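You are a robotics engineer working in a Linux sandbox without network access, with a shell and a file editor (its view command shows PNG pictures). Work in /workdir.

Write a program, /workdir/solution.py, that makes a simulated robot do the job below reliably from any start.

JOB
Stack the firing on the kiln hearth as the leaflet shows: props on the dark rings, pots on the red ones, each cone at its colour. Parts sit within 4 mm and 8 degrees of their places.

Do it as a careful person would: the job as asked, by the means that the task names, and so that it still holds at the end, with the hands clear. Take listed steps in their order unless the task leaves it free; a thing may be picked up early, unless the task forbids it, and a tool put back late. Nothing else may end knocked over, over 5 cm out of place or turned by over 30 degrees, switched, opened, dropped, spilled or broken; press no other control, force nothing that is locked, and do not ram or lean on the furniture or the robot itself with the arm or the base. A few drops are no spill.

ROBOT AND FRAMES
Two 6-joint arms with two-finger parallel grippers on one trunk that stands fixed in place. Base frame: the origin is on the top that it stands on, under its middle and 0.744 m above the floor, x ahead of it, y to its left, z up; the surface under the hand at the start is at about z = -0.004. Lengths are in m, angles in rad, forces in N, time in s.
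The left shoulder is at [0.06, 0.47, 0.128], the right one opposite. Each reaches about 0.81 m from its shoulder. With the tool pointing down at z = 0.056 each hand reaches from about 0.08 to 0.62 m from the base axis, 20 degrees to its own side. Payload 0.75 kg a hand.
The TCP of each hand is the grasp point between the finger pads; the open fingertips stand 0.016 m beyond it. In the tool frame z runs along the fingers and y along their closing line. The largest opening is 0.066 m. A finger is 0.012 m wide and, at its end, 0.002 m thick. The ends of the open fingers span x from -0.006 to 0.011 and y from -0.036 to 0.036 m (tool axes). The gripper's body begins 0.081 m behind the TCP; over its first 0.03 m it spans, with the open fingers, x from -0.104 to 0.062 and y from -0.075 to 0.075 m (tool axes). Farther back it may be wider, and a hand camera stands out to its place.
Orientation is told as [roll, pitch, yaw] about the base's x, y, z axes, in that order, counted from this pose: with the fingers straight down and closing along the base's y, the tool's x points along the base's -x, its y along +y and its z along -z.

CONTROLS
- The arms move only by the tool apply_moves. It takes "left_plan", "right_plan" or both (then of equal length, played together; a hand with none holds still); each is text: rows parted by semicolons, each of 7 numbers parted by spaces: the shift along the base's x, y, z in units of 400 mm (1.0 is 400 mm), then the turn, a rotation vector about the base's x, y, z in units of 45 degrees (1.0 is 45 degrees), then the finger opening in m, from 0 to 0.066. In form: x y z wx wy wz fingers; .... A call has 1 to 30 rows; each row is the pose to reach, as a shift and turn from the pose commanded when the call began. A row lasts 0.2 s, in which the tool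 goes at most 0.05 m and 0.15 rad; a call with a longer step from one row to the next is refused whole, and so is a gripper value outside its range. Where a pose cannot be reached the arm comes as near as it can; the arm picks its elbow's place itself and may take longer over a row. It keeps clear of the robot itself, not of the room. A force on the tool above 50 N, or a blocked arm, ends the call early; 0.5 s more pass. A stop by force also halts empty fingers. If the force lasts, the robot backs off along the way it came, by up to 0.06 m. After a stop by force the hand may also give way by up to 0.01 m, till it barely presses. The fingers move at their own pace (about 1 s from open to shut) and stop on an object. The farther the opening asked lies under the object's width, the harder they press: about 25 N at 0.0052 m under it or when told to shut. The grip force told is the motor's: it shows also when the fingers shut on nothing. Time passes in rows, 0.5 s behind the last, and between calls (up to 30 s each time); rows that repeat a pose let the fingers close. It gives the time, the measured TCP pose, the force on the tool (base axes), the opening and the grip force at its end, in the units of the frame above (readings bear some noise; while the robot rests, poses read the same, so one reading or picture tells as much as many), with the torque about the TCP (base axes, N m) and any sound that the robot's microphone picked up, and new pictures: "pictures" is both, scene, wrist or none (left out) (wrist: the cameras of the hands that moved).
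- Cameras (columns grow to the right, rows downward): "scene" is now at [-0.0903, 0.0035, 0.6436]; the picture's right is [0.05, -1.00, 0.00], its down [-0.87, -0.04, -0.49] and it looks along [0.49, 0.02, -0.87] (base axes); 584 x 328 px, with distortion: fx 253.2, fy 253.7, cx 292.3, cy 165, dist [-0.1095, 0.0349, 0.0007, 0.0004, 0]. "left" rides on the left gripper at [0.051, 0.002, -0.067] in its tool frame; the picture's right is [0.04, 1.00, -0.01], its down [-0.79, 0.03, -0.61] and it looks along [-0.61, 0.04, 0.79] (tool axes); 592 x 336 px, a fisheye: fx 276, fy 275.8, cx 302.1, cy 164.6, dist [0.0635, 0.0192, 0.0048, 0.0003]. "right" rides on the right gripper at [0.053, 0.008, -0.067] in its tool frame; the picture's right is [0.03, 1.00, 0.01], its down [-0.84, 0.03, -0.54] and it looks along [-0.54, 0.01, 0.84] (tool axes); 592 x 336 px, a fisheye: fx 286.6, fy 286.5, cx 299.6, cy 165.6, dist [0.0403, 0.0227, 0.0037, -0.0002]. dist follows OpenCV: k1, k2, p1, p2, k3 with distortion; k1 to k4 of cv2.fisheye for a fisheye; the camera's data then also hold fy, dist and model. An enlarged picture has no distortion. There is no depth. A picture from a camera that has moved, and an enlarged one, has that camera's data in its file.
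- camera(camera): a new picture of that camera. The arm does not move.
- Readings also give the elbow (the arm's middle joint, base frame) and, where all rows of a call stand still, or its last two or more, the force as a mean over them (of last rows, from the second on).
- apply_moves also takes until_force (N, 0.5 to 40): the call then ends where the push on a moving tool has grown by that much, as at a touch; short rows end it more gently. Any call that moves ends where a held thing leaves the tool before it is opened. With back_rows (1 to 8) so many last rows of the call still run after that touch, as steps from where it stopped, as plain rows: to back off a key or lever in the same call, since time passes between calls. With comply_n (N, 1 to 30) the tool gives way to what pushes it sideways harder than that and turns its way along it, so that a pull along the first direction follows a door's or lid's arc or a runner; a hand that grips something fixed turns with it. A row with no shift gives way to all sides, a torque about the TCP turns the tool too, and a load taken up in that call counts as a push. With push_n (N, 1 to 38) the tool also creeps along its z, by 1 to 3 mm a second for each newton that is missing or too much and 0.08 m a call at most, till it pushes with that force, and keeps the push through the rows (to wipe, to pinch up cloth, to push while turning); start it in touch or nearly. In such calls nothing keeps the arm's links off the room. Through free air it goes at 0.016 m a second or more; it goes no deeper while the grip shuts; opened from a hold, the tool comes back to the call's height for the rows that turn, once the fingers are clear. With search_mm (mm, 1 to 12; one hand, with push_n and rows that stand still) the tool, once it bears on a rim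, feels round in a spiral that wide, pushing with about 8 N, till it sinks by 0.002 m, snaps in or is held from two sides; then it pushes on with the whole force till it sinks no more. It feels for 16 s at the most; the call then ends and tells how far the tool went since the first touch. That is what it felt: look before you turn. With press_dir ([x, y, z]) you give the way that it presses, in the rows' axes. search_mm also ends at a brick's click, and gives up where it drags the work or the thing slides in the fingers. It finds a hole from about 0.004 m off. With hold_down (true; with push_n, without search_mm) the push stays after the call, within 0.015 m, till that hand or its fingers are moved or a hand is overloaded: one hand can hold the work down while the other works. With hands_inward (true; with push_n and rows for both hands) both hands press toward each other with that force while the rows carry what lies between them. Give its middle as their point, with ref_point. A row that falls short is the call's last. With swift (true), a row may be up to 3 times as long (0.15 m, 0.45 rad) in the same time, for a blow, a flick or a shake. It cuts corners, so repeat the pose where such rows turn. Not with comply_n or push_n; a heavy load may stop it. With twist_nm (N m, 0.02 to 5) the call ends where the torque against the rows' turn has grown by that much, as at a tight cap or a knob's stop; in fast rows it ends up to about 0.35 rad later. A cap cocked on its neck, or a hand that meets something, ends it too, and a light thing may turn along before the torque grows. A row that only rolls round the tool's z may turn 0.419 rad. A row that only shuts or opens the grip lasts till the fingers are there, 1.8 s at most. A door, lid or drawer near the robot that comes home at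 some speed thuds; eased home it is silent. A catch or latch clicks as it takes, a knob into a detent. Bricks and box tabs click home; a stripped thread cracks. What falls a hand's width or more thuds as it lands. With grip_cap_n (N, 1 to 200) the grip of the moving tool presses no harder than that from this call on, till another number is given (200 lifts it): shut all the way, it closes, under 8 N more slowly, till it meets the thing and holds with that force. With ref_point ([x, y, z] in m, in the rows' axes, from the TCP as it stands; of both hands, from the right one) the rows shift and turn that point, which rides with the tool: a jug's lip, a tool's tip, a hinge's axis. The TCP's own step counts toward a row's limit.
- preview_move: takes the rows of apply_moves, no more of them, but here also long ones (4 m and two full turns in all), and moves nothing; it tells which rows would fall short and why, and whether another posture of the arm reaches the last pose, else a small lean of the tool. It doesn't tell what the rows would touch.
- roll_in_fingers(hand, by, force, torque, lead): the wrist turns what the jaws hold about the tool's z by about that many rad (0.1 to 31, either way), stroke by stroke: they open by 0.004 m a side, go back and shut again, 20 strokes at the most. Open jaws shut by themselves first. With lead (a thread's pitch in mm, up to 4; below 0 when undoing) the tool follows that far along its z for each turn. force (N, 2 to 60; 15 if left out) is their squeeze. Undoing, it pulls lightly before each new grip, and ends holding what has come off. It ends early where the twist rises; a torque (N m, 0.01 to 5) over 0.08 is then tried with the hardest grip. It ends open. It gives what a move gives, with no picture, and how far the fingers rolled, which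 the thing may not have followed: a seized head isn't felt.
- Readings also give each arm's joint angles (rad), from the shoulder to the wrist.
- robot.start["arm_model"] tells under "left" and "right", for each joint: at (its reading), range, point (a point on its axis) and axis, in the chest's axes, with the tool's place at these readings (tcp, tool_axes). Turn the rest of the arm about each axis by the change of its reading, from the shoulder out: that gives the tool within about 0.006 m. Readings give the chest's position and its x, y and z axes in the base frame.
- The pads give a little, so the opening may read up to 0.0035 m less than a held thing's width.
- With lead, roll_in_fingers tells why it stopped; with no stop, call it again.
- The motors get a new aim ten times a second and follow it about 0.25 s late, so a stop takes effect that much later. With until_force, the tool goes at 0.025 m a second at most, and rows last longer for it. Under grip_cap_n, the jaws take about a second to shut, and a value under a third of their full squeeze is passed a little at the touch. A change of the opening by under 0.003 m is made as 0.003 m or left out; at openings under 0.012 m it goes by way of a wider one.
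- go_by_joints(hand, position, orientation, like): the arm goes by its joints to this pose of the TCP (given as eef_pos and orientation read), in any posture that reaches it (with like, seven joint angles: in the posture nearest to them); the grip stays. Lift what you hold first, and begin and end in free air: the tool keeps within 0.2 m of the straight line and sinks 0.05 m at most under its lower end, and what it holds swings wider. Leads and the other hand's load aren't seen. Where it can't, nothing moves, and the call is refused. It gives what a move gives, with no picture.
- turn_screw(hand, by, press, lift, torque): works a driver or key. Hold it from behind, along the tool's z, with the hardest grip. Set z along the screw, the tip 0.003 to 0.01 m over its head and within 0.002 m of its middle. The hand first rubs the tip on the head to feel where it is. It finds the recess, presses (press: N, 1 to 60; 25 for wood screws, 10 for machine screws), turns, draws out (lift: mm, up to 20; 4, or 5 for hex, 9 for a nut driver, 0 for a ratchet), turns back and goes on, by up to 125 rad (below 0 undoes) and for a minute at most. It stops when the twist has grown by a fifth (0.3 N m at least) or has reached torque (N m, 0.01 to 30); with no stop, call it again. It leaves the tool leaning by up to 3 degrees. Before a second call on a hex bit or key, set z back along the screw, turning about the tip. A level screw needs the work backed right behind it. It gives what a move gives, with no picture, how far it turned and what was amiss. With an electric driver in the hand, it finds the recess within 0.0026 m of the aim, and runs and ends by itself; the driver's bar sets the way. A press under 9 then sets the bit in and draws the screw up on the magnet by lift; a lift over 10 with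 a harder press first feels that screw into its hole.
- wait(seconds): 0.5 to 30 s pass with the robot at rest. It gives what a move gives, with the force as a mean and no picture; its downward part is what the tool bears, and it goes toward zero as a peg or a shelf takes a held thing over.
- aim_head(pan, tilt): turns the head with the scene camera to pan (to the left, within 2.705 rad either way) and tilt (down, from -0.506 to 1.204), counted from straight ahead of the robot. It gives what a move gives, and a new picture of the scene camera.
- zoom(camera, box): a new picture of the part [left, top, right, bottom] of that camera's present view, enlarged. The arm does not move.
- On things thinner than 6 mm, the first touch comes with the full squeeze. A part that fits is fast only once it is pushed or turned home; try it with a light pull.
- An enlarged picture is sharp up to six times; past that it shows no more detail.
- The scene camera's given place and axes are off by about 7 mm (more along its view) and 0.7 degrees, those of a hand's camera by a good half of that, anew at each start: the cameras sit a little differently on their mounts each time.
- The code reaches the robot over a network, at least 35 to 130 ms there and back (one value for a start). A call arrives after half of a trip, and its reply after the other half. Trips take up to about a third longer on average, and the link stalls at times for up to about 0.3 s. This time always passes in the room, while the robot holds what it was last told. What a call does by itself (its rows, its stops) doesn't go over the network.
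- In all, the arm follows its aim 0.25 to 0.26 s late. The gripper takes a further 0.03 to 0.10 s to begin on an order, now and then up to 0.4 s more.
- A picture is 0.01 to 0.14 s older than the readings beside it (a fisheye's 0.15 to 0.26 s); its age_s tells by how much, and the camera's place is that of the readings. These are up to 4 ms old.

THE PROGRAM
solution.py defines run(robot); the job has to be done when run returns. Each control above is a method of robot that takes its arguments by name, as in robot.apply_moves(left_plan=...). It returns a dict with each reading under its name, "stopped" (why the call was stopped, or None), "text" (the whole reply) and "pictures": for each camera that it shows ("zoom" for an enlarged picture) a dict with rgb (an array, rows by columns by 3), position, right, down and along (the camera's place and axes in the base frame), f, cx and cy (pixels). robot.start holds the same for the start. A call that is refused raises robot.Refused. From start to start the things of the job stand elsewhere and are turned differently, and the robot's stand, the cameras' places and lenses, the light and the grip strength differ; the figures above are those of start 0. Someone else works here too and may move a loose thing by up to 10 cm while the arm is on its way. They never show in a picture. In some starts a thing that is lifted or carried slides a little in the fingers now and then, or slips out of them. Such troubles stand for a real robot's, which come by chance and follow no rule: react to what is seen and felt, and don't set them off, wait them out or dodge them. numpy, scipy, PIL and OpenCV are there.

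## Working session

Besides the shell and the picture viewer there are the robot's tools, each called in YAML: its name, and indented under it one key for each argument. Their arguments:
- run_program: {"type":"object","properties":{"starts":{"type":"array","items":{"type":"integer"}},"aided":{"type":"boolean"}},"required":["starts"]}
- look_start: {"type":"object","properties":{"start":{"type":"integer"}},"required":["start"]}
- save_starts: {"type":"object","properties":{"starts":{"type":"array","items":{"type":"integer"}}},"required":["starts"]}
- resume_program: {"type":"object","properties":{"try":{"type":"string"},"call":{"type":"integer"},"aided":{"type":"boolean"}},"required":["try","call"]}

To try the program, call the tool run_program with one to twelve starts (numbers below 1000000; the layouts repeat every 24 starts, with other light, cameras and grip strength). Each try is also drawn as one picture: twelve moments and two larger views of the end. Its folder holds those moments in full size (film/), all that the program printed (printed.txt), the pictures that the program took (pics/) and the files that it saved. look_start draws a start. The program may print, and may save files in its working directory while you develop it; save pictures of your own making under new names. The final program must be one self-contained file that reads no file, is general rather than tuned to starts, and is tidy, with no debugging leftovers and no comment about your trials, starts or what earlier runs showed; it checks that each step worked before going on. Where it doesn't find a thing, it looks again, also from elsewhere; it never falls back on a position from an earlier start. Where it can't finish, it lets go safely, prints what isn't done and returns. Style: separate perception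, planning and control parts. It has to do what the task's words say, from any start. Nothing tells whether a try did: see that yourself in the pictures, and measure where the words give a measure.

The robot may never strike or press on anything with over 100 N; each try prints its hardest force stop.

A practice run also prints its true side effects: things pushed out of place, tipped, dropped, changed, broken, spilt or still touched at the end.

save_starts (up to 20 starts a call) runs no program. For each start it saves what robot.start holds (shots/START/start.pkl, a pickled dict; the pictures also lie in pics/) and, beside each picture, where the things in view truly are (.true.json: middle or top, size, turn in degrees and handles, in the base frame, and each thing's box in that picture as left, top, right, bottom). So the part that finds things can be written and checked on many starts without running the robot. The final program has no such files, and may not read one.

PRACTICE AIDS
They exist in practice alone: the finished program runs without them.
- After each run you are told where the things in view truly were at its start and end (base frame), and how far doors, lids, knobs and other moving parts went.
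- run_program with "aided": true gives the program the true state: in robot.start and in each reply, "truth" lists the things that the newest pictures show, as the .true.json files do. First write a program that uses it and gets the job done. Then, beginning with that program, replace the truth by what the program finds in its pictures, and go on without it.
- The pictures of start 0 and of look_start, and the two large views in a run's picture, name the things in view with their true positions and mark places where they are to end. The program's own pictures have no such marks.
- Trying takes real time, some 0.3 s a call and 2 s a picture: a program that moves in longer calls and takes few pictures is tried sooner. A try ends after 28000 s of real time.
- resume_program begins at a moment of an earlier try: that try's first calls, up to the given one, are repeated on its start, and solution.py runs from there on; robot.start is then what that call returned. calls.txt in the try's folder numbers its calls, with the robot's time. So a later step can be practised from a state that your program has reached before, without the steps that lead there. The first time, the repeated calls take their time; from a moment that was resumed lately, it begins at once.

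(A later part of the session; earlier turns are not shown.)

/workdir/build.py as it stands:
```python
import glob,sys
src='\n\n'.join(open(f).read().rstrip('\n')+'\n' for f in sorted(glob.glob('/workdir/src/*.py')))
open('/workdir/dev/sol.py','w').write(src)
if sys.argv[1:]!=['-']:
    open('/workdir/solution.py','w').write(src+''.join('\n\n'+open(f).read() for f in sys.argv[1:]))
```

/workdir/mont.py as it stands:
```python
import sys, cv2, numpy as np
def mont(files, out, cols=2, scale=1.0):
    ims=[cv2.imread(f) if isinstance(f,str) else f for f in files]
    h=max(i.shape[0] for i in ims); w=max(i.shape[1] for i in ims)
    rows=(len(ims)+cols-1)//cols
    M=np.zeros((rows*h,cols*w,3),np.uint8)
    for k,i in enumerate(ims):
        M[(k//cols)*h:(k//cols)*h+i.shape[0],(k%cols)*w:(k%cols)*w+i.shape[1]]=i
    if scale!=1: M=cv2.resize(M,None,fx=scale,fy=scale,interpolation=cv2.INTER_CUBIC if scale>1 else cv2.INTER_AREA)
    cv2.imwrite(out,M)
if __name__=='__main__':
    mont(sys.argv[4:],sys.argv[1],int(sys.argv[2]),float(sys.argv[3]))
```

```bash
cd /workdir && python3 build.py && cat n.sh tr.sh last.sh; grep -E 'MOVE|TROUBLE|STOCK|FORGET|SCOUT' runs/033_start171/notes.txt | cut -c1-200 | head -70
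```

```text
#!/bin/bash
# n.sh run from to
awk -v a=$2 -v b=$3 '{n=substr($1,2)+0} n>=a && n<=b' /workdir/runs/$1/notes.txt | sed -E 's/ t[0-9]+ c[0-9]+\]/]/; s/ +/ /g' | cut -c1-${4:-170}
#!/bin/bash
# tr.sh runprefix pattern linesbefore
for d in /workdir/runs/$1*; do grep -B${3:-3} -A${4:-0} -E "$2" $d/notes.txt | sed -E 's/ t[0-9]+ c[0-9]+\]/]/; s/ +/ /g; s/np.float..//g' | cut -c1-${5:-170} | sed "1i == $(basename $d)"; done
#!/bin/bash
# montage of the last scene zoom of each run
F=""; for r in "$@"; do F="$F $(ls $r/pics/*_zoom.png | awk -F/ '{split($NF,a,"_"); print a[1]+0, $0}' | sort -n | tail -2 | head -1 | cut -d' ' -f2)"; done
python3 mont.py /tmp/s.png 3 0.8 $F
[47 t98 c37] MOVE short prop left seat cost 3.5 lean 10 from [161.8 -31.5  -7.3] yaw -1 tilt 0 to [438.4  77.7  34.6] yaw -96 tilt 0
[73 t140 c39] MOVE short prop left seat cost 3.1 lean 0 from [188.8  76.1  -7.3] yaw -1 tilt 0 to [357.   86.8  34.6] yaw -96 tilt 0
[75 t147 c39] FORGET short prop [188.8  76.1  -7.3] yaw -1 tilt 0
[75 t147 c39] TROUBLE the short prop is not where it was
[87 t152 c42] STOCK missing [] new [('short prop', '[273.6  71.3  -7.3] yaw -0 tilt 0', 0.9)]
[87 t152 c43] MOVE short prop left seat cost 3.3 lean 0 from [273.6  71.3  -7.3] yaw -0 tilt 0 to [357.   86.8  34.6] yaw -96 tilt 0
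[114 t195 c45] MOVE short prop right seat cost 3.2 lean 0 from [ 122.8 -112.1   -7.3] yaw -1 tilt 0 to [ 376.5 -106.4   34.6] yaw -96 tilt 0
[152 t235 c48] STOCK missing [] new []
[152 t235 c51] MOVE cup right seat cost 6.6 lean -20 from [ 104.7 -331.5   -7.3] yaw -1 tilt 0 to [424.3  19.3  34.6] yaw -96 tilt 0
[180 t284 c54] MOVE cup right seat cost 3.5 lean 10 from [ 406.3 -206.7   -7.3] yaw -1 tilt 0 to [416.4 -51.   34.6] yaw -96 tilt 0
[207 t326 c57] MOVE cup right seat cost 3.3 lean 0 from [ 410.5 -270.1   -7.3] yaw -1 tilt 0 to [349.8 -43.5  34.6] yaw -96 tilt 0
[235 t369 c58] MOVE cup right seat cost 4.6 lean 10 from [ 289.4 -435.6   -7.3] yaw -1 tilt 0 to [357.7  26.8  34.6] yaw -96 tilt 0
[261 t408 c60] MOVE beige shelf left seat cost 5.0 lean 20 from [242.9 297.5   2.8] yaw -90 tilt 5 to [387.1 -12.1  81.2] yaw -96 tilt 0
[287 t446 c63] MOVE tall prop left seat cost 3.6 lean 10 from [238.2 -50.7  -7.3] yaw -1 tilt 0 to [438.7  77.5  89.6] yaw -97 tilt 0
[317 t490 c65] MOVE tall prop left seat cost 3.1 lean 0 from [137.7 101.2  -7.3] yaw -1 tilt 0 to [357.5  87.2  89.6] yaw -97 tilt 0
[345 t531 c66] MOVE tall prop right seat cost 3.1 lean 0 from [ 253.6 -198.8   -7.3] yaw -1 tilt 0 to [ 375.6 -106.1   89.6] yaw -97 tilt 0
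[371 t568 c68] MOVE vase right seat cost 5.3 lean 20 from [249.1   9.7  -7.3] yaw -1 tilt 0 to [393.9  46.3  89.6] yaw -97 tilt 0
[396 t609 c69] MOVE vase right seat cost 3.3 lean 0 from [ 495.1 -305.5   -7.3] yaw -1 tilt 0 to [380.  -70.1  89.6] yaw -97 tilt 0
[424 t651 c71] MOVE grey shelf left ASIDE cost 9.6 lean 0 from [422.6 274.6   2.3] yaw -101 tilt 5 to [ 45.  225.   -7.3] yaw 90 tilt 0
[455 t700 c73] MOVE grey shelf left seat cost 6.3 lean -30 from [ 44.9 225.   -8.9] yaw 90 tilt 0 to [387.1 -12.1 151. ] yaw -96 tilt 0
[483 t748 c74] MOVE grey shelf left seat cost 6.2 lean 30 from [385.1 -14.5 151. ] yaw -97 tilt 0 to [387.1 -12.1 151. ] yaw -96 tilt 0
[485 t754 c74] FORGET grey shelf [385.1 -14.5 151. ] yaw -97 tilt 0
[485 t754 c74] TROUBLE the grey shelf is not where it was
[496 t760 c76] FORGET vase [379.  -69.2  89.6] yaw 53 tilt 0
[496 t760 c76] FORGET vase [392.7  46.7  89.6] yaw 68 tilt 0
[496 t760 c76] FORGET tall prop [ 375.  -106.2   89.6] yaw -7 tilt 0
[496 t760 c76] FORGET tall prop [356.6  87.5  89.6] yaw 16 tilt 0
[496 t760 c76] FORGET tall prop [438.   76.5  89.6] yaw 31 tilt 0
[496 t760 c76] FORGET beige shelf [386.9 -11.8  81.2] yaw -97 tilt 0
[497 t760 c208] STOCK missing ['beige shelf', 'grey shelf', 'vase', 'tall prop'] new [('tall prop', '[ 310.3 -640.4    4.9] yaw 5 tilt 90', 0.7), ('tall prop', '[427.8 102.5  46.8] yaw 10 tilt 90', 0.
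[500 t832 c345] SCOUT right [364.  -44.5 240. ] yaw -125 tilt 174 new []
[503 t870 c477] SCOUT right [ 463.3 -210.9  240. ] yaw -147 tilt 174 new [('tall prop', '[456.8 -33.5  34.6] yaw -0 tilt 0', 0.61)]
[506 t903 c504] SCOUT left [463.2 210.8 240. ] yaw 147 tilt 174 new []
[509 t929 c520] SCOUT right [  50.9 -170.   240. ] yaw -87 tilt 174 new []
[512 t950 c532] SCOUT left [ 50.4 170.  240. ] yaw 89 tilt 174 new []
[515 t985 c590] SCOUT right [ 185.1 -363.4  240. ] yaw -138 tilt 174 new [('vase', '[472.4 130.1  10.1] yaw -32 tilt 89', 0.82)]
[518 t1021 c634] SCOUT left [184.7 362.9 240. ] yaw 140 tilt 174 new []
[521 t1051 c660] SCOUT right [ 400.  -451.2  240. ] yaw -176 tilt 174 new []
[524 t1070 c675] SCOUT left [400.  451.2 240. ] yaw 177 tilt 174 new []
[524 t1070 c677] MOVE tall prop right ASIDE cost 10.6 lean -50 from [ 310.3 -640.4    4.9] yaw 5 tilt 90 to [150.   60.   -7.3] yaw 144 tilt 0
[527 t1078 c678] FORGET tall prop [ 310.3 -640.4    4.9] yaw 5 tilt 90
[527 t1078 c678] TROUBLE the tall prop is not where it was
[538 t1084 c679] FORGET vase [472.4 130.1  10.1] yaw -32 tilt 89
[538 t1084 c679] FORGET tall prop [456.8 -33.5  34.6] yaw -0 tilt 0
[539 t1084 c680] FORGET cup [349.3 -43.2  34.6] yaw 54 tilt 0
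[539 t1084 c680] FORGET cup [357.5  25.8  34.6] yaw 9 tilt 0
[539 t1084 c680] FORGET cup [415.3 -51.5  34.6] yaw -36 tilt 0
[539 t1084 c680] FORGET cup [422.5  18.3  34.6] yaw -149 tilt 0
[539 t1084 c680] FORGET short prop [ 375.  -107.2   34.6] yaw 54 tilt 0
[539 t1084 c680] FORGET short prop [355.7  87.2  34.6] yaw -29 tilt 0
[539 t1084 c680] FORGET short prop [437.2  78.3  34.6] yaw -21 tilt 0
[540 t1084 c933] STOCK missing ['beige shelf', 'grey shelf', 'cup', 'vase', 'tall prop', 'short prop'] new []
[543 t1155 c1172] SCOUT left [409.4 107.  240. ] yaw 134 tilt 174 new [('short prop', '[415.7 -95.4  47. ] yaw -4 tilt 91', np.float64(0.76))]
[543 t1155 c1174] MOVE tall prop left ASIDE cost 9.4 lean 45 from [427.7 102.4  46.8] yaw 9 tilt 90 to [150.    0.   -7.3] yaw -138 tilt 0
[546 t1165 c1175] FORGET tall prop [427.7 102.4  46.8] yaw 9 tilt 90
[546 t1165 c1175] TROUBLE the tall prop is not where it was
[557 t1174 c1177] FORGET short prop [415.7 -95.4  47. ] yaw -4 tilt 91
[557 t1174 c1177] FORGET lid [ 496.1 -183.3   -7.3] yaw -1 tilt 0
[557 t1174 c1177] FORGET yellow cone [ 108.9 -252.5   -7.3] yaw 103 tilt 0
[558 t1174 c1380] STOCK missing ['beige shelf', 'grey shelf', 'cup', 'vase', 'short prop'] new [('tall prop', '[580.3  65.2  -7.3] yaw -0 tilt 0', 0.99), ('yellow cone', '[  86.9 -325.2   -7.3] yaw 74
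[561 t1244 c1576] SCOUT right [ 379.4 -108.6  240. ] yaw -131 tilt 174 new [('short prop', '[419.2 177.7   4.9] yaw 154 tilt 90', 0.75), ('short prop', '[392.7 -18.9  46.6] yaw -51 tilt 90', 0.84), ('
[561 t1244 c1578] MOVE tall prop right ASIDE cost 12.2 lean 50 from [ 116.6 -302.     4.3] yaw 158 tilt 89 to [150.   60.   -7.3] yaw 135 tilt 0
[593 t1298 c1584] MOVE tall prop right PUSH cost 23.1 lean 69 from [ 191.6 -160.7    4.7] yaw 59 tilt 90 to [ 171.6 -235.4    4.7] yaw 59 tilt 90
[603 t1327 c1584] FORGET tall prop [ 191.6 -160.7    4.7] yaw 59 tilt 90
[613 t1327 c1585] FORGET short prop [397.1  42.3  46.8] yaw -5 tilt 90
[613 t1327 c1586] FORGET short prop [392.7 -18.9  46.6] yaw -51 tilt 90
[613 t1327 c1586] FORGET short prop [419.2 177.7   4.9] yaw 154 tilt 90
[613 t1327 c1586] FORGET tall prop [149.7  59.   -7.3] yaw 127 tilt 0
[614 t1327 c1715] STOCK missing ['grey shelf', 'vase'] new [('beige shelf', '[157.2  -8.9  -7.7] yaw -11 tilt 0', 0.93), ('tall prop', '[ 151.3 -210.4    4.6] yaw 23 tilt 90', 0.94), ('tall prop', '[ 
[614 t1327 c1716] MOVE tall prop left ASIDE cost 10.0 lean 30 from [580.2  65.2  -7.3] yaw -0 tilt 0 to [225.  105.   -7.3] yaw 0 tilt 0
```

View /workdir/runs/033_start171/film.png

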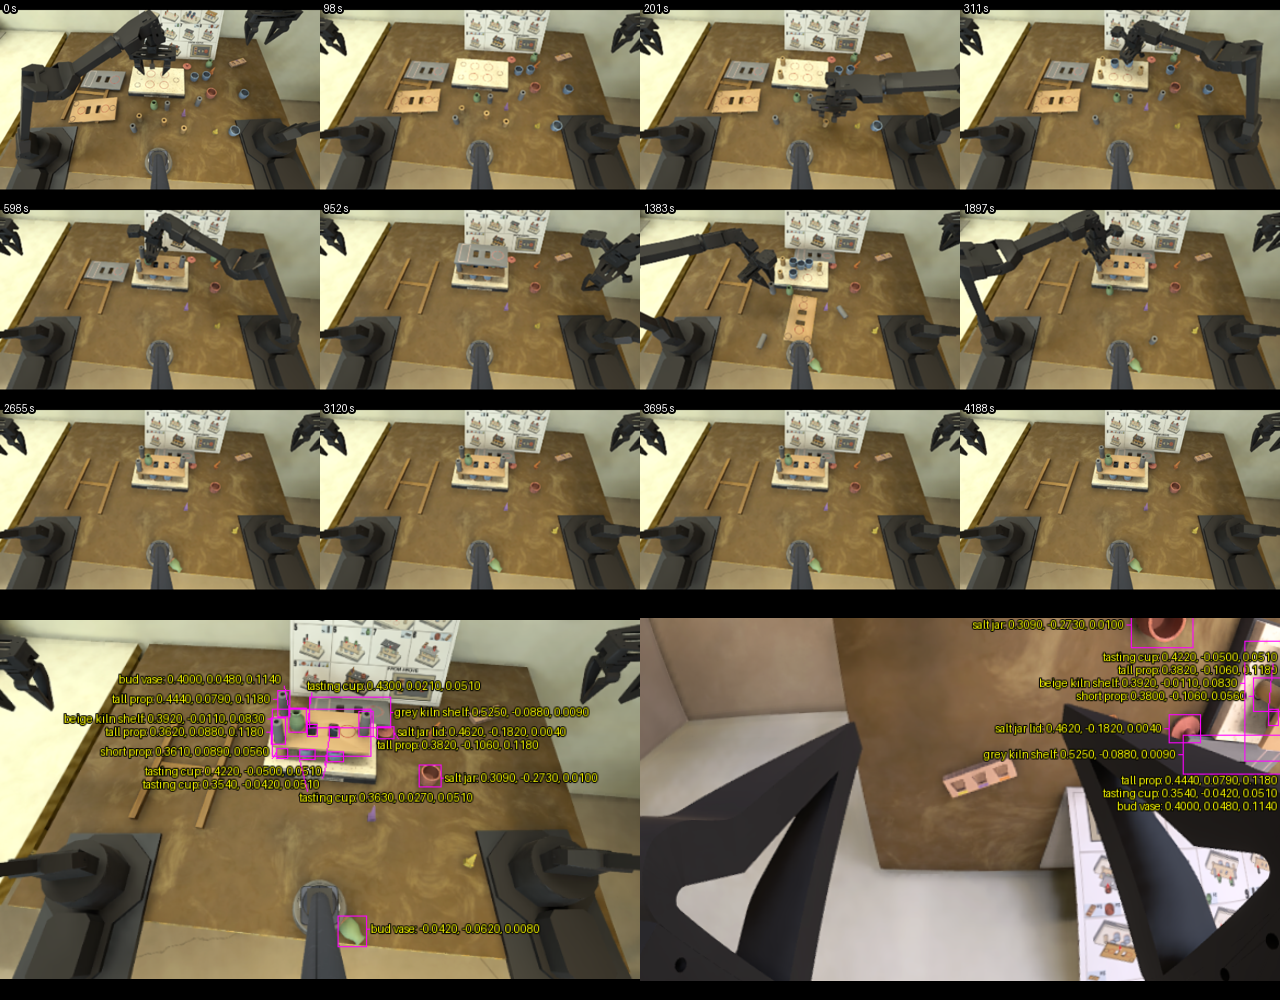

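```bash
cd /workdir && ./n.sh 033_start171 455 486; ls runs/033_start171/o04[5-8]*; python3 mont.py /tmp/s.png 3 0.8 $(ls runs/033_start171/o04[5-8]*| tail -7)
```

```text
[455] PUT shelf 0 0.16 0.48 1.25 0.00 0.00 0.00 -0.11 0.04 -1.60
[455] MOVE grey shelf left seat cost 6.3 lean -30 from [ 44.9 225. -8.9] yaw 90 tilt 0 to [387.1 -12.1 151. ] yaw -96 tilt 0
[456] glide 394mm [0.8 1.8 0.2] at [ 88. 227. 92.] gap 44.5
[457] glide 30mm [-0.8 2.1 -0.8] at [ 87. 227. 61.] gap 44.5
[458] near grey shelf 0.86 [ 0.6 -0.3 1. ] [-0.2 -0.2 -0.1]
[459] glide 43mm [0.4 1. 0.1] at [ 65. 226. 24.] gap 44.5
[460] near grey shelf 0.84 [ 0.4 -0. -0.1] [-0. -0.1 -0.1]
[465] steer 19.7/1.2 10.7/0.8 5.9/0.3 3.3/0.9 1.6/0.5 1.0/0.2
[466] spread 0.0 -> 27.7 force 33 [-0.9 -1.6 -0.1] [-0.2 -0.1 0.4]
[467] glide 20mm [ 0.7 -0.7 -0.3] at [ 56. 222. 27.] gap 27.7
[468] glide 160mm [ 1.7 0. -0.1] at [ 57. 222. 187.] gap 27.7
[470] glide 309mm [-2.1 -1.2 -1. ] at [320. 71. 245.] gap 27.7
[471] glide 116mm [-1.7 1.3 -0.7] at [375. -10. 185.] gap 27.7
[472] held grey shelf 0.83 [-0.6 0.2 0.1] [-0.3 0.1 -0.4]
[472] base hearth 0.00 [0. 0. 0.] [0. 0. 0.]
[473] glide 6mm [-0.7 -3.3 1. ] at [377. -15. 181.] gap 27.7
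[474] held grey shelf 0.81 [0. 0.1 0. ] [-0.1 -0. -0. ]
[474] base hearth 0.00 [0. 0. 0.] [0. 0. 0.]
[476] steer 15.0/3.5 2.7/3.0 -0.9/1.6
[477] spread 44.9 -> 44.5 force 0 [0.5 0.2 0.2] [ 0. -0.1 0. ]
[478] glide 20mm [-0.5 -0.4 -0.9] at [367. -12. 181.] gap 44.5
[479] glide 46mm [-0.2 0.9 -0.2] at [345. -8. 221.] gap 44.5
[481] glide 513mm [ 0.2 -1.2 -0.2] at [300. 499. 280.] gap 44.5
[482] near grey shelf 0.81 [-2. -2.4 -0. ] [-0. 0. -0.5]
[482] REVIEW grey shelf 0.81 3.6/0.5;
[483] PUT shelf 1 -0.44 -1.50 -0.87 0.00 0.00 0.00 -1.99 -2.37 -0.00
[483] MOVE grey shelf left seat cost 6.2 lean 30 from [385.1 -14.5 151. ] yaw -97 tilt 0 to [387.1 -12.1 151. ] yaw -96 tilt 0
[484] glide 514mm [-0.4 -1.2 -2.4] at [349. -11. 223.] gap 44.5
[485] near grey shelf 0.52 [-3. 1.1 -1. ] [ 0. -0.1 -0. ]
[485] FORGET grey shelf [385.1 -14.5 151. ] yaw -97 tilt 0
[485] TROUBLE the grey shelf is not where it was
[486] glide 517mm [ 0.5 0.1 -0.1] at [300. 500. 280.] gap 44.5
runs/033_start171/o0454.jpg
runs/033_start171/o0458.jpg
runs/033_start171/o0460.jpg
runs/033_start171/o0472.jpg
runs/033_start171/o0474.jpg
runs/033_start171/o0482.jpg
runs/033_start171/o0485.jpg
```

View /tmp/s.png

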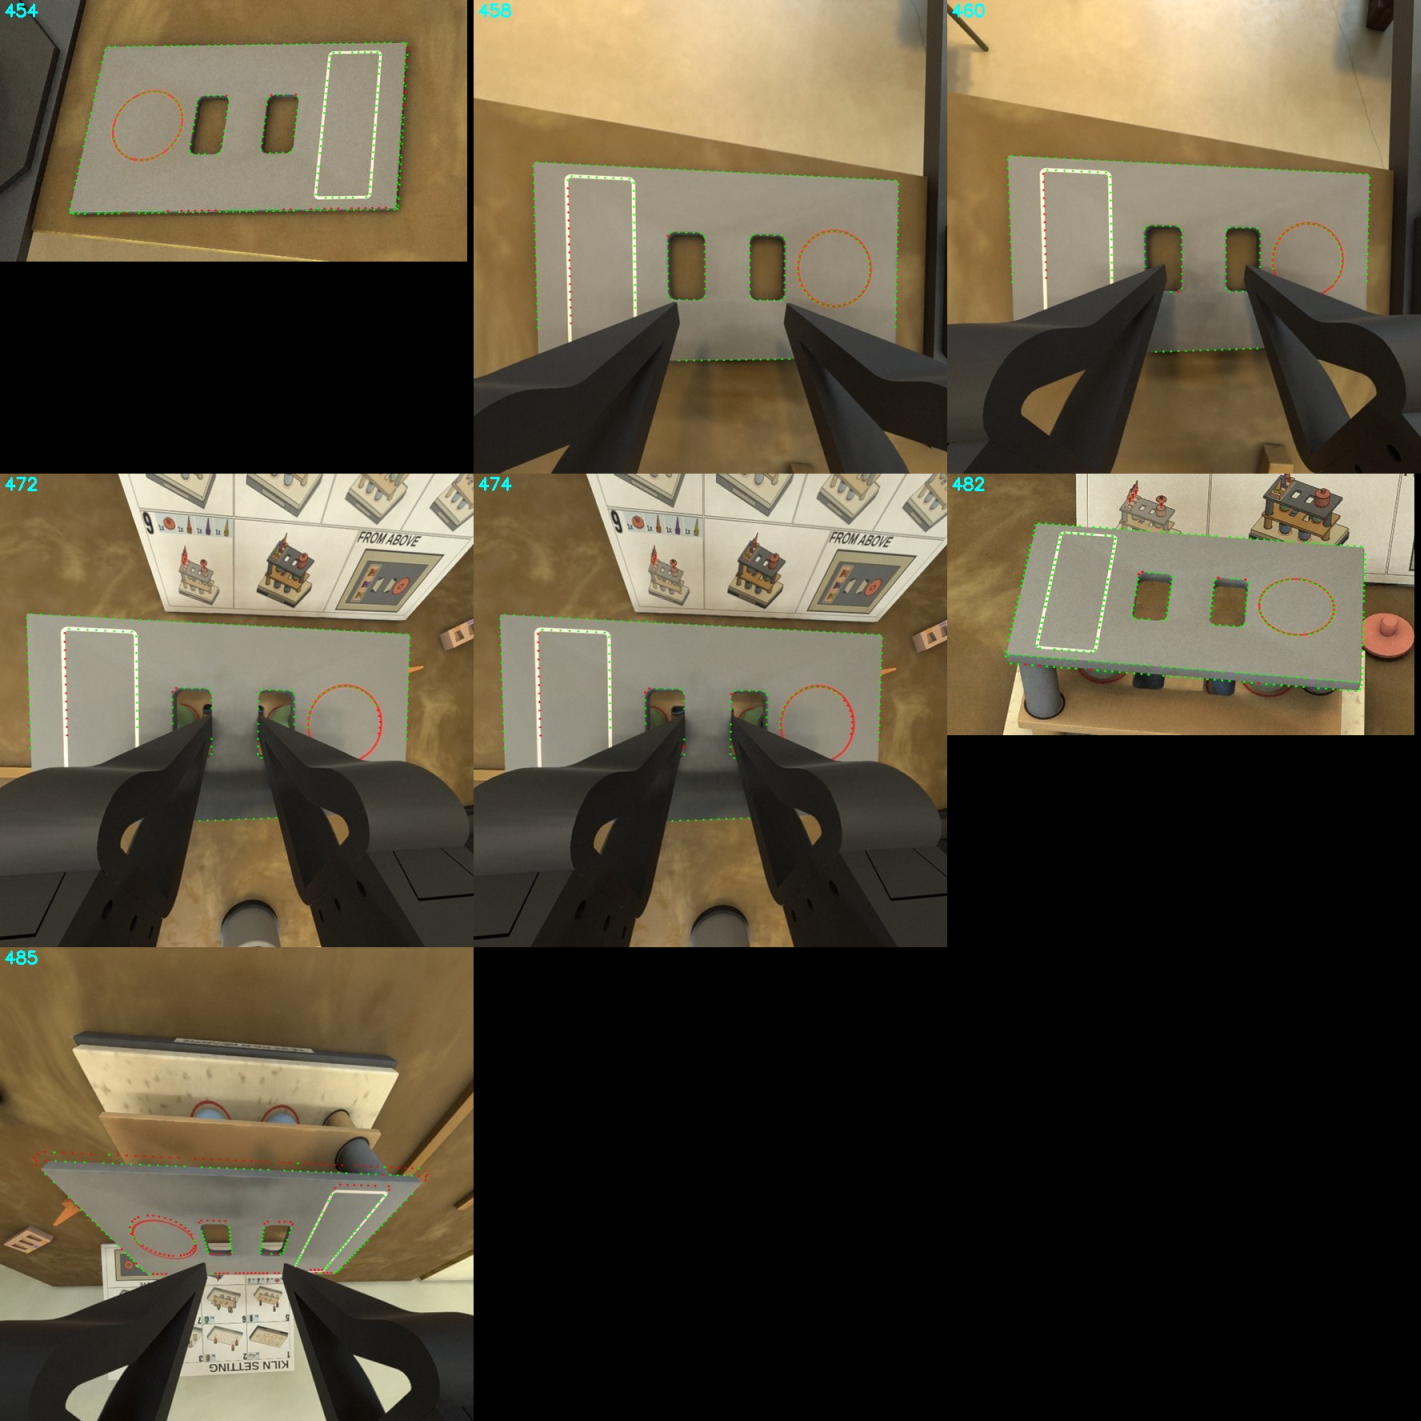

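```bash
cd /workdir && for s in 80 152; do grep -E 'MOVE|TROUBLE|FORGET|REVIEW' runs/033_start$s/notes.txt | sed -E 's/ t[0-9]+ c[0-9]+\]/]/; s/ +/ /g; s/ from .*//; s/short prop/sp/g; s/tall prop/tp/g; s/ (cone|shelf)//g; s/REVIEW/R/; s/MOVE/M/' | cut -c1-130 | awk '/ M /{printf "\n%s", $0; next} {$1=""; printf " |%s", $0}' | cut -c1-190 | tail -n +8; echo; echo; done
```

```text
[215] M cup right seat cost 3.7 lean 0 | R sp 0.93 0.5/0.0; sp 0.97 0.9/0.0; sp 0.92 2.5/0.0; cup 0.98 0.3/0.0; cup 0.96 2.2/0.0; cup 0.95 0.8/0.0; cup 0.96 1.3/0.0;
[245] M purple right ASIDE cost 15.6 lean 0 | R purple 0.96 ;
[272] M beige left seat cost 7.2 lean -30 | R beige 0.85 2.5/0.2;
[300] M tp left seat cost 5.9 lean -20 | R beige 0.96 2.3/0.2; tp 0.96 6.4/0.0;
[334] M tp left seat cost 4.3 lean 20 | R beige 0.96 2.3/0.3; tp 0.98 1.0/0.0;
[361] M tp right seat cost 4.5 lean 20 | R beige 0.95 2.3/0.3; tp 0.97 1.0/0.0; tp 0.94 1.9/0.0;
[387] M tp right seat cost 3.1 lean 0 | R beige 0.95 2.3/0.3; tp 0.98 1.0/0.0; tp 0.94 1.9/0.0; tp 0.96 1.4/0.0;
[413] M vase right seat cost 4.8 lean 20 | R beige 0.94 2.3/0.3; tp 0.98 1.0/0.0; tp 0.96 1.9/0.0; tp 0.96 1.4/0.0; vase 0.90 2.0/0.0;
[439] M vase right seat cost 3.2 lean 0 | R beige 0.91 2.2/0.2; tp 0.98 0.9/0.0; tp 0.96 1.9/0.0; tp 0.96 1.4/0.0; vase 0.91 2.0/0.0; vase 0.86 3.1/0.0;
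[467] M vase right seat cost 3.5 lean 0 | R beige 0.91 2.2/0.3; tp 0.98 0.9/0.0; tp 0.95 1.9/0.0; tp 0.96 1.5/0.0; vase 0.90 2.0/0.0; vase 0.90 3.4/0.0;
[494] M vase right seat cost 3.5 lean 0 | R beige 0.91 2.3/0.3; tp 0.98 1.0/0.0; tp 0.96 1.9/0.0; tp 0.96 1.5/0.0; vase 0.90 2.0/0.0; vase 0.89 1.9/0.0;
[520] M grey left seat cost 11.2 lean 45 | R grey 0.75 1.8/0.3;
[547] M jar right seat cost 4.6 lean -20 | R grey 0.71 2.0/0.4; jar 0.95 2.4/0.0;
[578] M holder right ASIDE cost 8.1 lean 0 | R holder 0.98 ;
[607] M holder left seat cost 4.9 lean 20 | R grey 0.65 1.8/0.4; jar 0.95 2.3/0.0; holder 0.86 2.7/0.3;
[635] M lid right seat cost 4.0 lean -10 | R grey 0.63 1.8/0.4; jar 0.90 2.6/0.0; holder 0.87 2.7/0.3; lid 0.92 1.5/0.0;
[671] M orange right ASIDE cost 10.4 lean 10 | R orange 0.96 ;
[711] M orange left seat cost 6.3 lean 30 | R grey 0.81 1.5/0.5; jar 0.83 2.3/0.0; holder 0.74 3.4/0.7; lid 0.90 1.5/0.0; orange 0.83 0.7/0.1;
[757] M purple left seat cost 6.6 lean -20 | R grey 0.81 1.5/0.5; jar 0.86 2.3/0.0; holder 0.74 3.5/0.7; lid 0.91 1.5/0.0; orange 0.81 0.7/0.0; purple 0.76 0.4/0.1;
[791] M yellow right seat cost 7.3 lean -30 | R grey 0.81 1.5/0.5; jar 0.84 2.3/0.0; holder 0.92 3.8/0.3; lid 0.90 1.5/0.0; orange 0.85 0.8/0.2; purple 0.81 0.5/0.1; yell
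[829] M yellow left ASIDE cost 11.1 lean 20 | R yellow 0.97 ;
[857] M purple left ASIDE cost 13.5 lean -20 | R purple 0.99 ;
[887] M orange left ASIDE cost 12.7 lean 30 | R orange 0.96 ;
[922] M holder left seat cost 5.6 lean -20 | R grey 0.68 6.2/0.8; jar 0.63 6.7/6.7; holder 0.99 5.0/0.8; lid 0.92 1.2/0.0;
[950] M holder left ASIDE cost 9.9 lean -20 | R holder 0.93 ;
[981] M lid right ASIDE cost 7.2 lean 10 | R lid 0.91 ;
[1010] M jar right ASIDE cost 6.8 lean 10 | R jar 0.99 ;
[1042] M grey right seat cost 4.0 lean 10 | R grey 0.75 3.0/0.6;
[1069] M grey right seat cost 4.0 lean 10 | R grey 0.75 2.1/0.2;
[1096] M jar right seat cost 3.4 lean 0 | R grey 0.69 2.2/0.2; jar 0.96 1.7/0.0;
[1127] M holder left seat cost 4.9 lean -20 | R grey 0.69 2.0/0.2; jar 0.97 1.7/0.0; holder 0.88 1.8/0.4;
[1158] M lid right seat cost 3.6 lean 10 | R grey 0.70 2.1/0.2; jar 0.92 1.6/0.0; holder 0.89 1.9/0.4; lid 0.91 0.1/0.0;
[1191] M orange left seat cost 6.3 lean 30 | R grey 0.84 1.9/0.2; jar 0.84 1.6/0.0; holder 0.90 2.7/0.3; lid 0.90 0.1/0.0; orange 0.86 0.6/0.2;
[1227] M purple left seat cost 6.1 lean -20 | R grey 0.84 1.9/0.2; jar 0.84 1.6/0.0; holder 0.94 2.8/0.2; lid 0.89 0.1/0.0; orange 0.89 0.6/0.0; purple 0.83 0.4/0.5;
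[1262] M yellow left seat cost 5.4 lean 20 | R grey 0.85 1.9/0.2; jar 0.86 1.6/0.0; holder 0.93 2.8/0.1; lid 0.89 0.1/0.0; orange 0.89 0.6/0.1; purple 0.76 0.5/0.6; yel


[218] M cup right seat cost 3.7 lean 0 | R sp 0.96 1.6/0.0; sp 0.96 0.3/0.0; sp 0.97 0.7/0.0; cup 0.97 0.9/0.0; cup 0.95 0.9/0.0; cup 0.95 1.3/0.0; cup 0.95 0.9/0.0;
[246] M purple right ASIDE cost 15.7 lean 0 | R purple 0.96 ;
[273] M beige left seat cost 7.2 lean -30 | R beige 0.86 1.6/0.6;
[336] M tp left seat cost 5.9 lean -20 | R beige 0.98 1.5/0.6; tp 0.97 3.0/0.0;
[364] M tp left seat cost 4.2 lean 10 | R beige 0.98 1.6/0.6; tp 0.95 0.7/0.0;
[391] M tp right seat cost 4.5 lean 20 | R beige 0.97 1.6/0.6; tp 0.94 0.7/0.0; tp 0.96 0.8/0.0;
[418] M tp right seat cost 3.1 lean 0 | R beige 0.97 1.5/0.6; tp 0.94 0.8/0.0; tp 0.96 0.8/0.0; tp 0.96 1.2/0.0;
[444] M vase right seat cost 4.8 lean 20 | R beige 0.96 1.5/0.6; tp 0.93 0.9/0.0; tp 0.95 0.9/0.0; tp 0.95 1.2/0.0; vase 0.88 1.6/0.0;
[468] M vase right seat cost 3.2 lean 0 | R beige 0.95 1.4/0.6; tp 0.94 0.8/0.0; tp 0.96 0.9/0.0; tp 0.96 1.2/0.0; vase 0.88 1.6/0.0; vase 0.88 1.1/0.0;
[497] M grey left seat cost 11.2 lean 45 | R grey 0.77 1.2/0.3;
[529] M jar right seat cost 4.6 lean -20 | R grey 0.75 1.1/0.3; jar 0.97 1.2/0.0;
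[559] M holder right ASIDE cost 8.1 lean 0 | R holder 0.98 ;
[589] M holder left seat cost 4.9 lean 20 | R grey 0.69 1.2/0.3; jar 0.97 1.2/0.0; holder 0.87 2.0/0.3;
[624] M lid right seat cost 4.0 lean -10 | R grey 0.75 1.2/0.4; jar 0.84 1.2/0.0; holder 0.82 2.0/0.3; lid 0.92 1.0/0.0;
[661] M orange right ASIDE cost 10.3 lean 10 | R orange 0.98 ;
[691] M orange left seat cost 6.3 lean 30 | R grey 0.90 1.0/0.3; jar 0.85 1.1/0.0; holder 0.83 2.2/0.2; lid 0.90 1.0/0.0; orange 0.86 0.7/1.1;
[726] M purple left seat cost 6.6 lean -20 | R grey 0.92 0.8/0.4; jar 0.86 0.7/0.0; holder 0.95 9.3/4.6; lid 0.90 0.9/0.0; orange 0.83 0.3/0.1; purple 0.92 0.3/0.7;
[793] M purple right ASIDE cost 14.0 lean -30 | R purple 0.96 ;
[828] M orange left ASIDE cost 13.9 lean -30 | R orange 1.00 ;
[859] M holder left seat cost 6.3 lean 30 | R grey 0.75 0.6/0.3; jar 0.88 0.7/0.0; holder 0.95 1.2/0.2; lid 0.91 1.0/0.0;
[890] M orange left seat cost 6.3 lean -30 | R grey 0.85 0.5/0.3; jar 0.82 0.7/0.0; holder 0.86 1.2/0.2; lid 0.90 0.9/0.0; orange 0.76 0.2/0.6;
[930] M purple left seat cost 6.6 lean -20 | R grey 0.85 0.5/0.3; jar 0.87 0.7/0.0; holder 0.83 1.2/0.2; lid 0.93 0.9/0.0; orange 0.78 0.3/1.2; purple 0.84 0.5/0.1;
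[974] M yellow right seat cost 7.3 lean -30 | TROUBLE the yellow does not go into its place | R grey 0.78 1.2/0.5; jar 0.88 0.3/0.0; holder 0.97 7.0/1.0; lid 0.91 1.0/0.0; orange 0.81 0.2/1.
[1064] M purple left ASIDE cost 13.5 lean 30 | R purple 0.89 ;
[1105] M orange left ASIDE cost 12.6 lean -30 | R orange 0.93 ;
[1136] M holder left seat cost 5.7 lean -20 | R grey 0.74 6.5/0.8; jar 0.62 12.4/7.7; holder 0.88 7.3/0.7; lid 0.94 4.2/0.0;
[1170] M holder left ASIDE cost 9.7 lean 20 | R holder 0.99 ;
[1199] M lid right ASIDE cost 7.2 lean 10 | R lid 0.92 ;
[1229] M jar right ASIDE cost 6.9 lean 10 | R jar 0.96 ;
[1258] M grey right seat cost 4.2 lean 10 | R grey 0.76 0.7/0.1;
[1285] M jar right seat cost 3.4 lean 0 | R grey 0.75 0.6/0.1; jar 0.97 1.0/0.0;
[1312] M holder left seat cost 5.0 lean 20 | R grey 0.72 0.5/0.1; jar 0.97 0.9/0.0; holder 0.98 3.6/0.2;
[1338] M lid right seat cost 3.6 lean 10 | R grey 0.76 0.6/0.1; jar 0.94 0.9/0.0; holder 0.98 3.6/0.1; lid 0.92 0.8/0.0;
[1371] M orange left seat cost 6.3 lean -30 | R grey 0.90 0.5/0.2; jar 0.89 1.0/0.0; holder 0.93 3.6/0.2; lid 0.89 0.8/0.0; orange 0.76 0.1/0.8;
[1409] M purple left seat cost 6.8 lean 30 | R grey 0.89 0.5/0.2; jar 0.89 1.0/0.0; holder 0.97 3.7/0.1; lid 0.88 0.8/0.0; orange 0.65 0.2/0.6; purple 0.87 0.8/0.0;
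[1445] M purple left ASIDE cost 13.5 lean -20 | R purple 0.98 ;
[1478] M orange left ASIDE cost 12.7 lean -30 | R orange 0.97 ;
[1509] M holder left seat cost 5.6 lean -20 | R grey 0.80 0.6/0.2; jar 0.94 1.0/0.0; holder 0.90 0.5/0.1; lid 0.91 0.8/0.0;
[1536] M orange left seat cost 6.3 lean -30 | R grey 0.87 0.6/0.2; jar 0.89 1.1/0.0; holder 0.93 0.5/0.3; lid 0.88 0.9/0.0; orange 0.86 1.1/0.5;
[1570] M purple left seat cost 6.1 lean -20 | TROUBLE the purple does not go into its place | R grey 0.85 0.8/0.3; jar 0.88 1.2/0.0; holder 0.96 9.2/3.8; lid 0.89 0.9/0.0; orange 0.79 1.0/1.
[1691] M orange left ASIDE cost 12.5 lean -30 | R orange 0.98 ;
[1731] M holder left seat cost 5.5 lean 20 | R grey 0.75 0.8/0.2; jar 0.94 1.2/0.0; holder 0.96 3.6/0.6; lid 0.90 0.9/0.0;
[1757] M orange left seat cost 6.3 lean -30 | R grey 0.92 0.9/0.2; jar 0.88 1.2/0.0; holder 0.92 3.7/0.6; lid 0.88 0.9/0.0; orange 0.81 0.9/0.1;
[1794] M orange left ASIDE cost 12.6 lean -30 | R orange 0.98 ;
[1826] M holder left seat cost 5.7 lean 20 | R grey 0.71 5.0/0.2; jar 0.69 7.5/5.8; holder 0.98 5.3/0.3; lid 0.89 3.3/0.0;
[1850] M holder left ASIDE cost 10.7 lean 20 | R holder 0.96 ;
[1883] M lid right ASIDE cost 7.2 lean 10 | R lid 0.90 ;
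[1914] M jar right ASIDE cost 6.9 lean 10 | R jar 0.97 ;
[1941] M grey right seat cost 4.0 lean 10 | R grey 0.77 2.0/0.5;
[1968] M jar right seat cost 3.4 lean 0 | R grey 0.77 1.9/0.5; jar 0.97 1.7/0.0;
[1994] M holder left seat cost 5.0 lean 20 | R grey 0.73 1.9/0.5; jar 0.97 1.7/0.0; holder 0.99 3.4/0.5;
[2024] M lid right seat cost 3.6 lean 10 | R grey 0.74 1.8/0.4; jar 0.91 1.6/0.0; holder 0.99 3.4/0.5; lid 0.92 0.0/0.0;
[2058] M orange left seat cost 6.3 lean -30 | R grey 0.90 1.8/0.4; jar 0.81 1.6/0.0; holder 0.98 3.5/0.5; lid 0.91 0.1/0.0; orange 0.85 0.9/1.2;
[2093] M purple left seat cost 7.3 lean 30 | R grey 0.91 1.8/0.4; jar 0.82 1.6/0.0; holder 0.94 3.5/0.4; lid 0.92 0.1/0.0; orange 0.85 1.0/1.2; purple 0.83 0.7/0.3;
[2127] M yellow left seat cost 5.6 lean 20 | R grey 0.90 1.8/0.4; jar 0.80 1.6/0.0; holder 0.98 4.0/0.5; lid 0.90 0.0/0.0; orange 0.86 0.8/1.2; purple 0.75 1.1/2.2; yel
[2162] M yellow left ASIDE cost 11.0 lean 20 | R yellow 0.97 ;
[2191] M purple left ASIDE cost 13.6 lean 30 | R purple 0.99 ;
[2226] M orange left ASIDE cost 12.5 lean -30 | R orange 0.96 ;
[2256] M holder left seat cost 5.7 lean 20 | R grey 0.75 1.8/0.4; jar 0.87 1.6/0.0; holder 0.99 3.0/0.8; lid 0.93 0.0/0.0;
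[2281] M orange left seat cost 6.2 lean -30 | R grey 0.91 1.7/0.4; jar 0.82 1.6/0.0; holder 0.98 3.1/0.8; lid 0.91 0.1/0.0; orange 0.82 0.5/1.1;
[2317] M purple left seat cost 6.7 lean 30 | R grey 0.90 1.7/0.4; jar 0.81 1.6/0.0; holder 0.95 3.1/0.9; lid 0.91 0.0/0.0; orange 0.73 0.4/1.2; purple 0.88 0.8/0.2;
[2350] M yellow left seat cost 5.5 lean 20 | R grey 0.90 1.7/0.4; jar 0.79 1.7/0.0; holder 0.92 3.1/0.8; lid 0.90 0.1/0.0; orange 0.75 0.4/1.1; purple 0.91 0.9/0.3; yel
```

```bash
cd /workdir && ./n.sh 033_start80 922 950 200; echo; ./n.sh 033_start152 1136 1170 200 | grep -vE 'near|glide ...mm'; echo;  ./n.sh 033_start152 1826 1850 200 | grep -vE 'near|glide ...mm'
```

```text
[922] PUT cone 0 0.23 0.16 1.40 0.00 0.00 0.00 -0.88 -1.47 0.00
[922] MOVE cone holder left seat cost 5.6 lean -20 from [381.2 17.4 167.2] yaw -89 tilt 0 to [379.2 20.4 167.2] yaw -89 tilt 0
[924] glide 487mm [0.6 0.5 0.2] at [352. 18. 246.] gap 52.2
[925] near cone holder 0.95 [ 0.4 0.8 -0.4] [ 0. -0. 0.7]
[926] glide 46mm [-0.7 0.4 0.6] at [367. 18. 204.] gap 52.2
[927] near cone holder 0.90 [ 0. -0. -0.] [ 0. -0. -0.]
[934] steer 20.4/0.5 12.7/0.6 9.8/1.4 7.7/1.0 6.1/0.8 3.6/0.5 1.4/0.2 -1.0/0.3
[935] spread 0.0 -> 34.4 force 32 [ 1.3 1.1 -1.3] [0. 0. 0.1]
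[936] glide 20mm [-0.2 -2. -1.2] at [375. 17. 201.] gap 34.4
[937] glide 5mm [ 0.3 1.4 -2.1] at [372. 22. 202.] gap 34.4
[938] held cone holder 0.86 [-0.2 0. 1.2] [0. 0.3 0.1]
[938] base grey shelf 0.27 [ 0.3 -0.7 0. ] [-0. -0. 0.7]
[939] glide 6mm [-0.3 -0.3 -1.4] at [372. 19. 195.] gap 34.4
[940] held cone holder 0.83 [ 0. -0. 0.] [ 0. -0.1 0. ]
[940] base grey shelf 0.22 [ 1.1 -0.3 0.1] [-0. -0. 0.3]
[943] steer 12.5/1.3 6.9/1.5 1.6/1.5 1.1/1.5
[944] spread 51.8 -> 51.4 force 0 [ 0.5 0.3 -1.7] [ 0. 0. -0.2]
[945] glide 19mm [ 0.5 -1.5 0.6] at [366. 18. 201.] gap 51.4
[946] glide 45mm [ 0.6 -0.1 -2.2] at [350. 19. 241.] gap 51.4
[948] glide 485mm [ 1.6 -0.1 0.4] at [302. 500. 280.] gap 51.4
[949] near lid 0.92 [ 0.8 -6.4 -0. ] [0. 0. 0.]
[949] near cone holder 0.99 [-0. -0.9 -0. ] [-0. 0. 0.3]
[949] near jar 0.53 [-2. -5.6 0. ] [0. 0. 0.]
[949] near jar 0.63 [-4.6 -4.8 0.2] [2. 6.4 0. ]
[949] near grey shelf 0.68 [ 1.1 -5.4 -0. ] [ 0. 0. -0.3]
[949] REVIEW grey shelf 0.68 6.2/0.8; jar 0.63 6.7/6.7; cone holder 0.99 5.0/0.8; lid 0.92 1.2/0.0;
[950] PUT holder 1 0.12 -1.45 1.21 1.10 -0.32 0.10 -0.02 -0.88 -0.00
[950] MOVE cone holder left ASIDE cost 9.9 lean -20 from [379.2 19.5 167.2] yaw -89 tilt 0 to [ 45. 240. -5.9] yaw 0 tilt 0

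[1136] PUT cone 0 -0.64 -0.02 0.30 0.00 0.00 0.00 -1.38 0.04 0.00
[1136] MOVE cone holder left seat cost 5.7 lean -20 from [384.9 17.5 167.5] yaw -90 tilt 0 to [379.6 21.1 167.5] yaw -89 tilt 0
[1140] glide 46mm [-0.2 0.5 2.5] at [371. 17. 206.] gap 52.2
[1152] steer 22.1/1.0 11.7/0.6 8.6/0.3 3.4/1.5 3.3/1.4 2.4/2.1 4.1/2.5 4.5/2.7 5.4/0.5 3.7/1.1 1.7/1.8 -1.1/2.2
[1153] spread 0.0 -> 34.2 force 33 [ 0.9 0.8 -0.8] [ 0. 0. -0.]
[1154] glide 20mm [-0.2 -0.8 -2. ] at [377. 16. 200.] gap 34.2
[1155] glide 9mm [ 0.5 -0.7 -0.6] at [371. 20. 203.] gap 34.2
[1156] held cone holder 0.89 [-0.3 0.1 0.7] [0.2 0.2 0.2]
[1156] base grey shelf 0.47 [ 0.7 0.6 -0. ] [ 0. -0. 0.]
[1157] glide 6mm [-0.5 0.6 0.3] at [371. 22. 197.] gap 34.2
[1158] held cone holder 0.88 [-0. -0. 0.] [-0.1 0. 0. ]
[1158] base grey shelf 0.46 [ 0.6 0.4 -0. ] [ 0. -0. 0.]
[1163] steer 14.3/0.9 8.3/1.4 6.9/0.5 4.5/0.2 3.3/0.5 0.7/0.2
[1164] spread 51.8 -> 52.2 force 0 [ 0.1 0.3 -0.9] [-0.2 -0.1 -0.2]
[1165] glide 20mm [0.7 0.9 3.4] at [366. 23. 204.] gap 52.2
[1166] glide 43mm [ 0.3 -0.8 0.8] at [349. 23. 244.] gap 52.2
[1169] REVIEW grey shelf 0.74 6.5/0.8; jar 0.62 12.4/7.7; cone holder 0.88 7.3/0.7; lid 0.94 4.2/0.0;
[1170] PUT holder 1 0.74 0.51 0.68 0.60 0.42 -0.05 0.13 7.23 -0.00
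[1170] MOVE cone holder left ASIDE cost 9.7 lean 20 from [379.7 28.3 167.5] yaw -89 tilt 0 to [210. 15. -5.6] yaw -120 tilt 0

[1826] PUT cone 0 -0.99 0.04 0.06 0.00 0.00 0.00 -1.81 -0.74 0.00
[1826] MOVE cone holder left seat cost 5.7 lean 20 from [380.2 17.9 167.5] yaw -90 tilt 0 to [379.4 21.4 167.5] yaw -89 tilt 0
[1829] glide 47mm [-0.5 0.2 1.4] at [373. 17. 207.] gap 52.2
[1834] steer 21.3/0.4 11.3/1.3 11.2/1.3 6.4/0.7 0.6/1.9
[1835] spread 0.0 -> 34.2 force 33 [ 0.7 0.4 -1.8] [-0. 0. 0.1]
[1836] glide 20mm [1.6 0.4 0. ] at [381. 18. 205.] gap 34.2
[1837] glide 6mm [-1.8 0.6 -1.5] at [374. 22. 206.] gap 34.2
[1838] held cone holder 0.89 [-0.4 -0. 2. ] [-0.5 -0.1 0.1]
[1838] base grey shelf 0.48 [-0.2 -0.6 -0.1] [-0. -0. 0.]
[1839] glide 7mm [-1.2 -1. -3. ] at [375. 20. 197.] gap 34.2
[1840] held cone holder 0.88 [-0.2 0. 0.2] [0.1 0.1 0. ]
[1840] base grey shelf 0.50 [-0.3 -0.9 -0.1] [-0. 0. -0.1]
[1844] steer 11.2/1.6 5.0/1.7 3.2/0.2 2.8/0.3 0.7/0.8
[1845] spread 51.8 -> 52.0 force 0 [ 1.5 -0.3 -1.8] [-0.2 -0.5 0.3]
[1846] glide 19mm [-0.7 -0.8 2. ] at [372. 19. 205.] gap 52.2
[1847] glide 43mm [ 0.2 -0.6 -0.9] at [357. 18. 245.] gap 52.2
[1849] REVIEW grey shelf 0.71 5.0/0.2; jar 0.69 7.5/5.8; cone holder 0.98 5.3/0.3; lid 0.89 3.3/0.0;
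[1850] PUT holder 1 0.45 -1.25 0.57 -0.29 -0.93 -0.15 0.70 -5.45 -0.00
[1850] MOVE cone holder left ASIDE cost 10.7 lean 20 from [380.1 15.9 167.5] yaw -89 tilt 0 to [150. -30. -5.6] yaw 120 tilt 0
```

```bash
cd /workdir && python3 mont.py /tmp/s.png 3 0.8 $(ls runs/033_start80/o09[2-4]*| tail -6)
```

```text
(no output)
```

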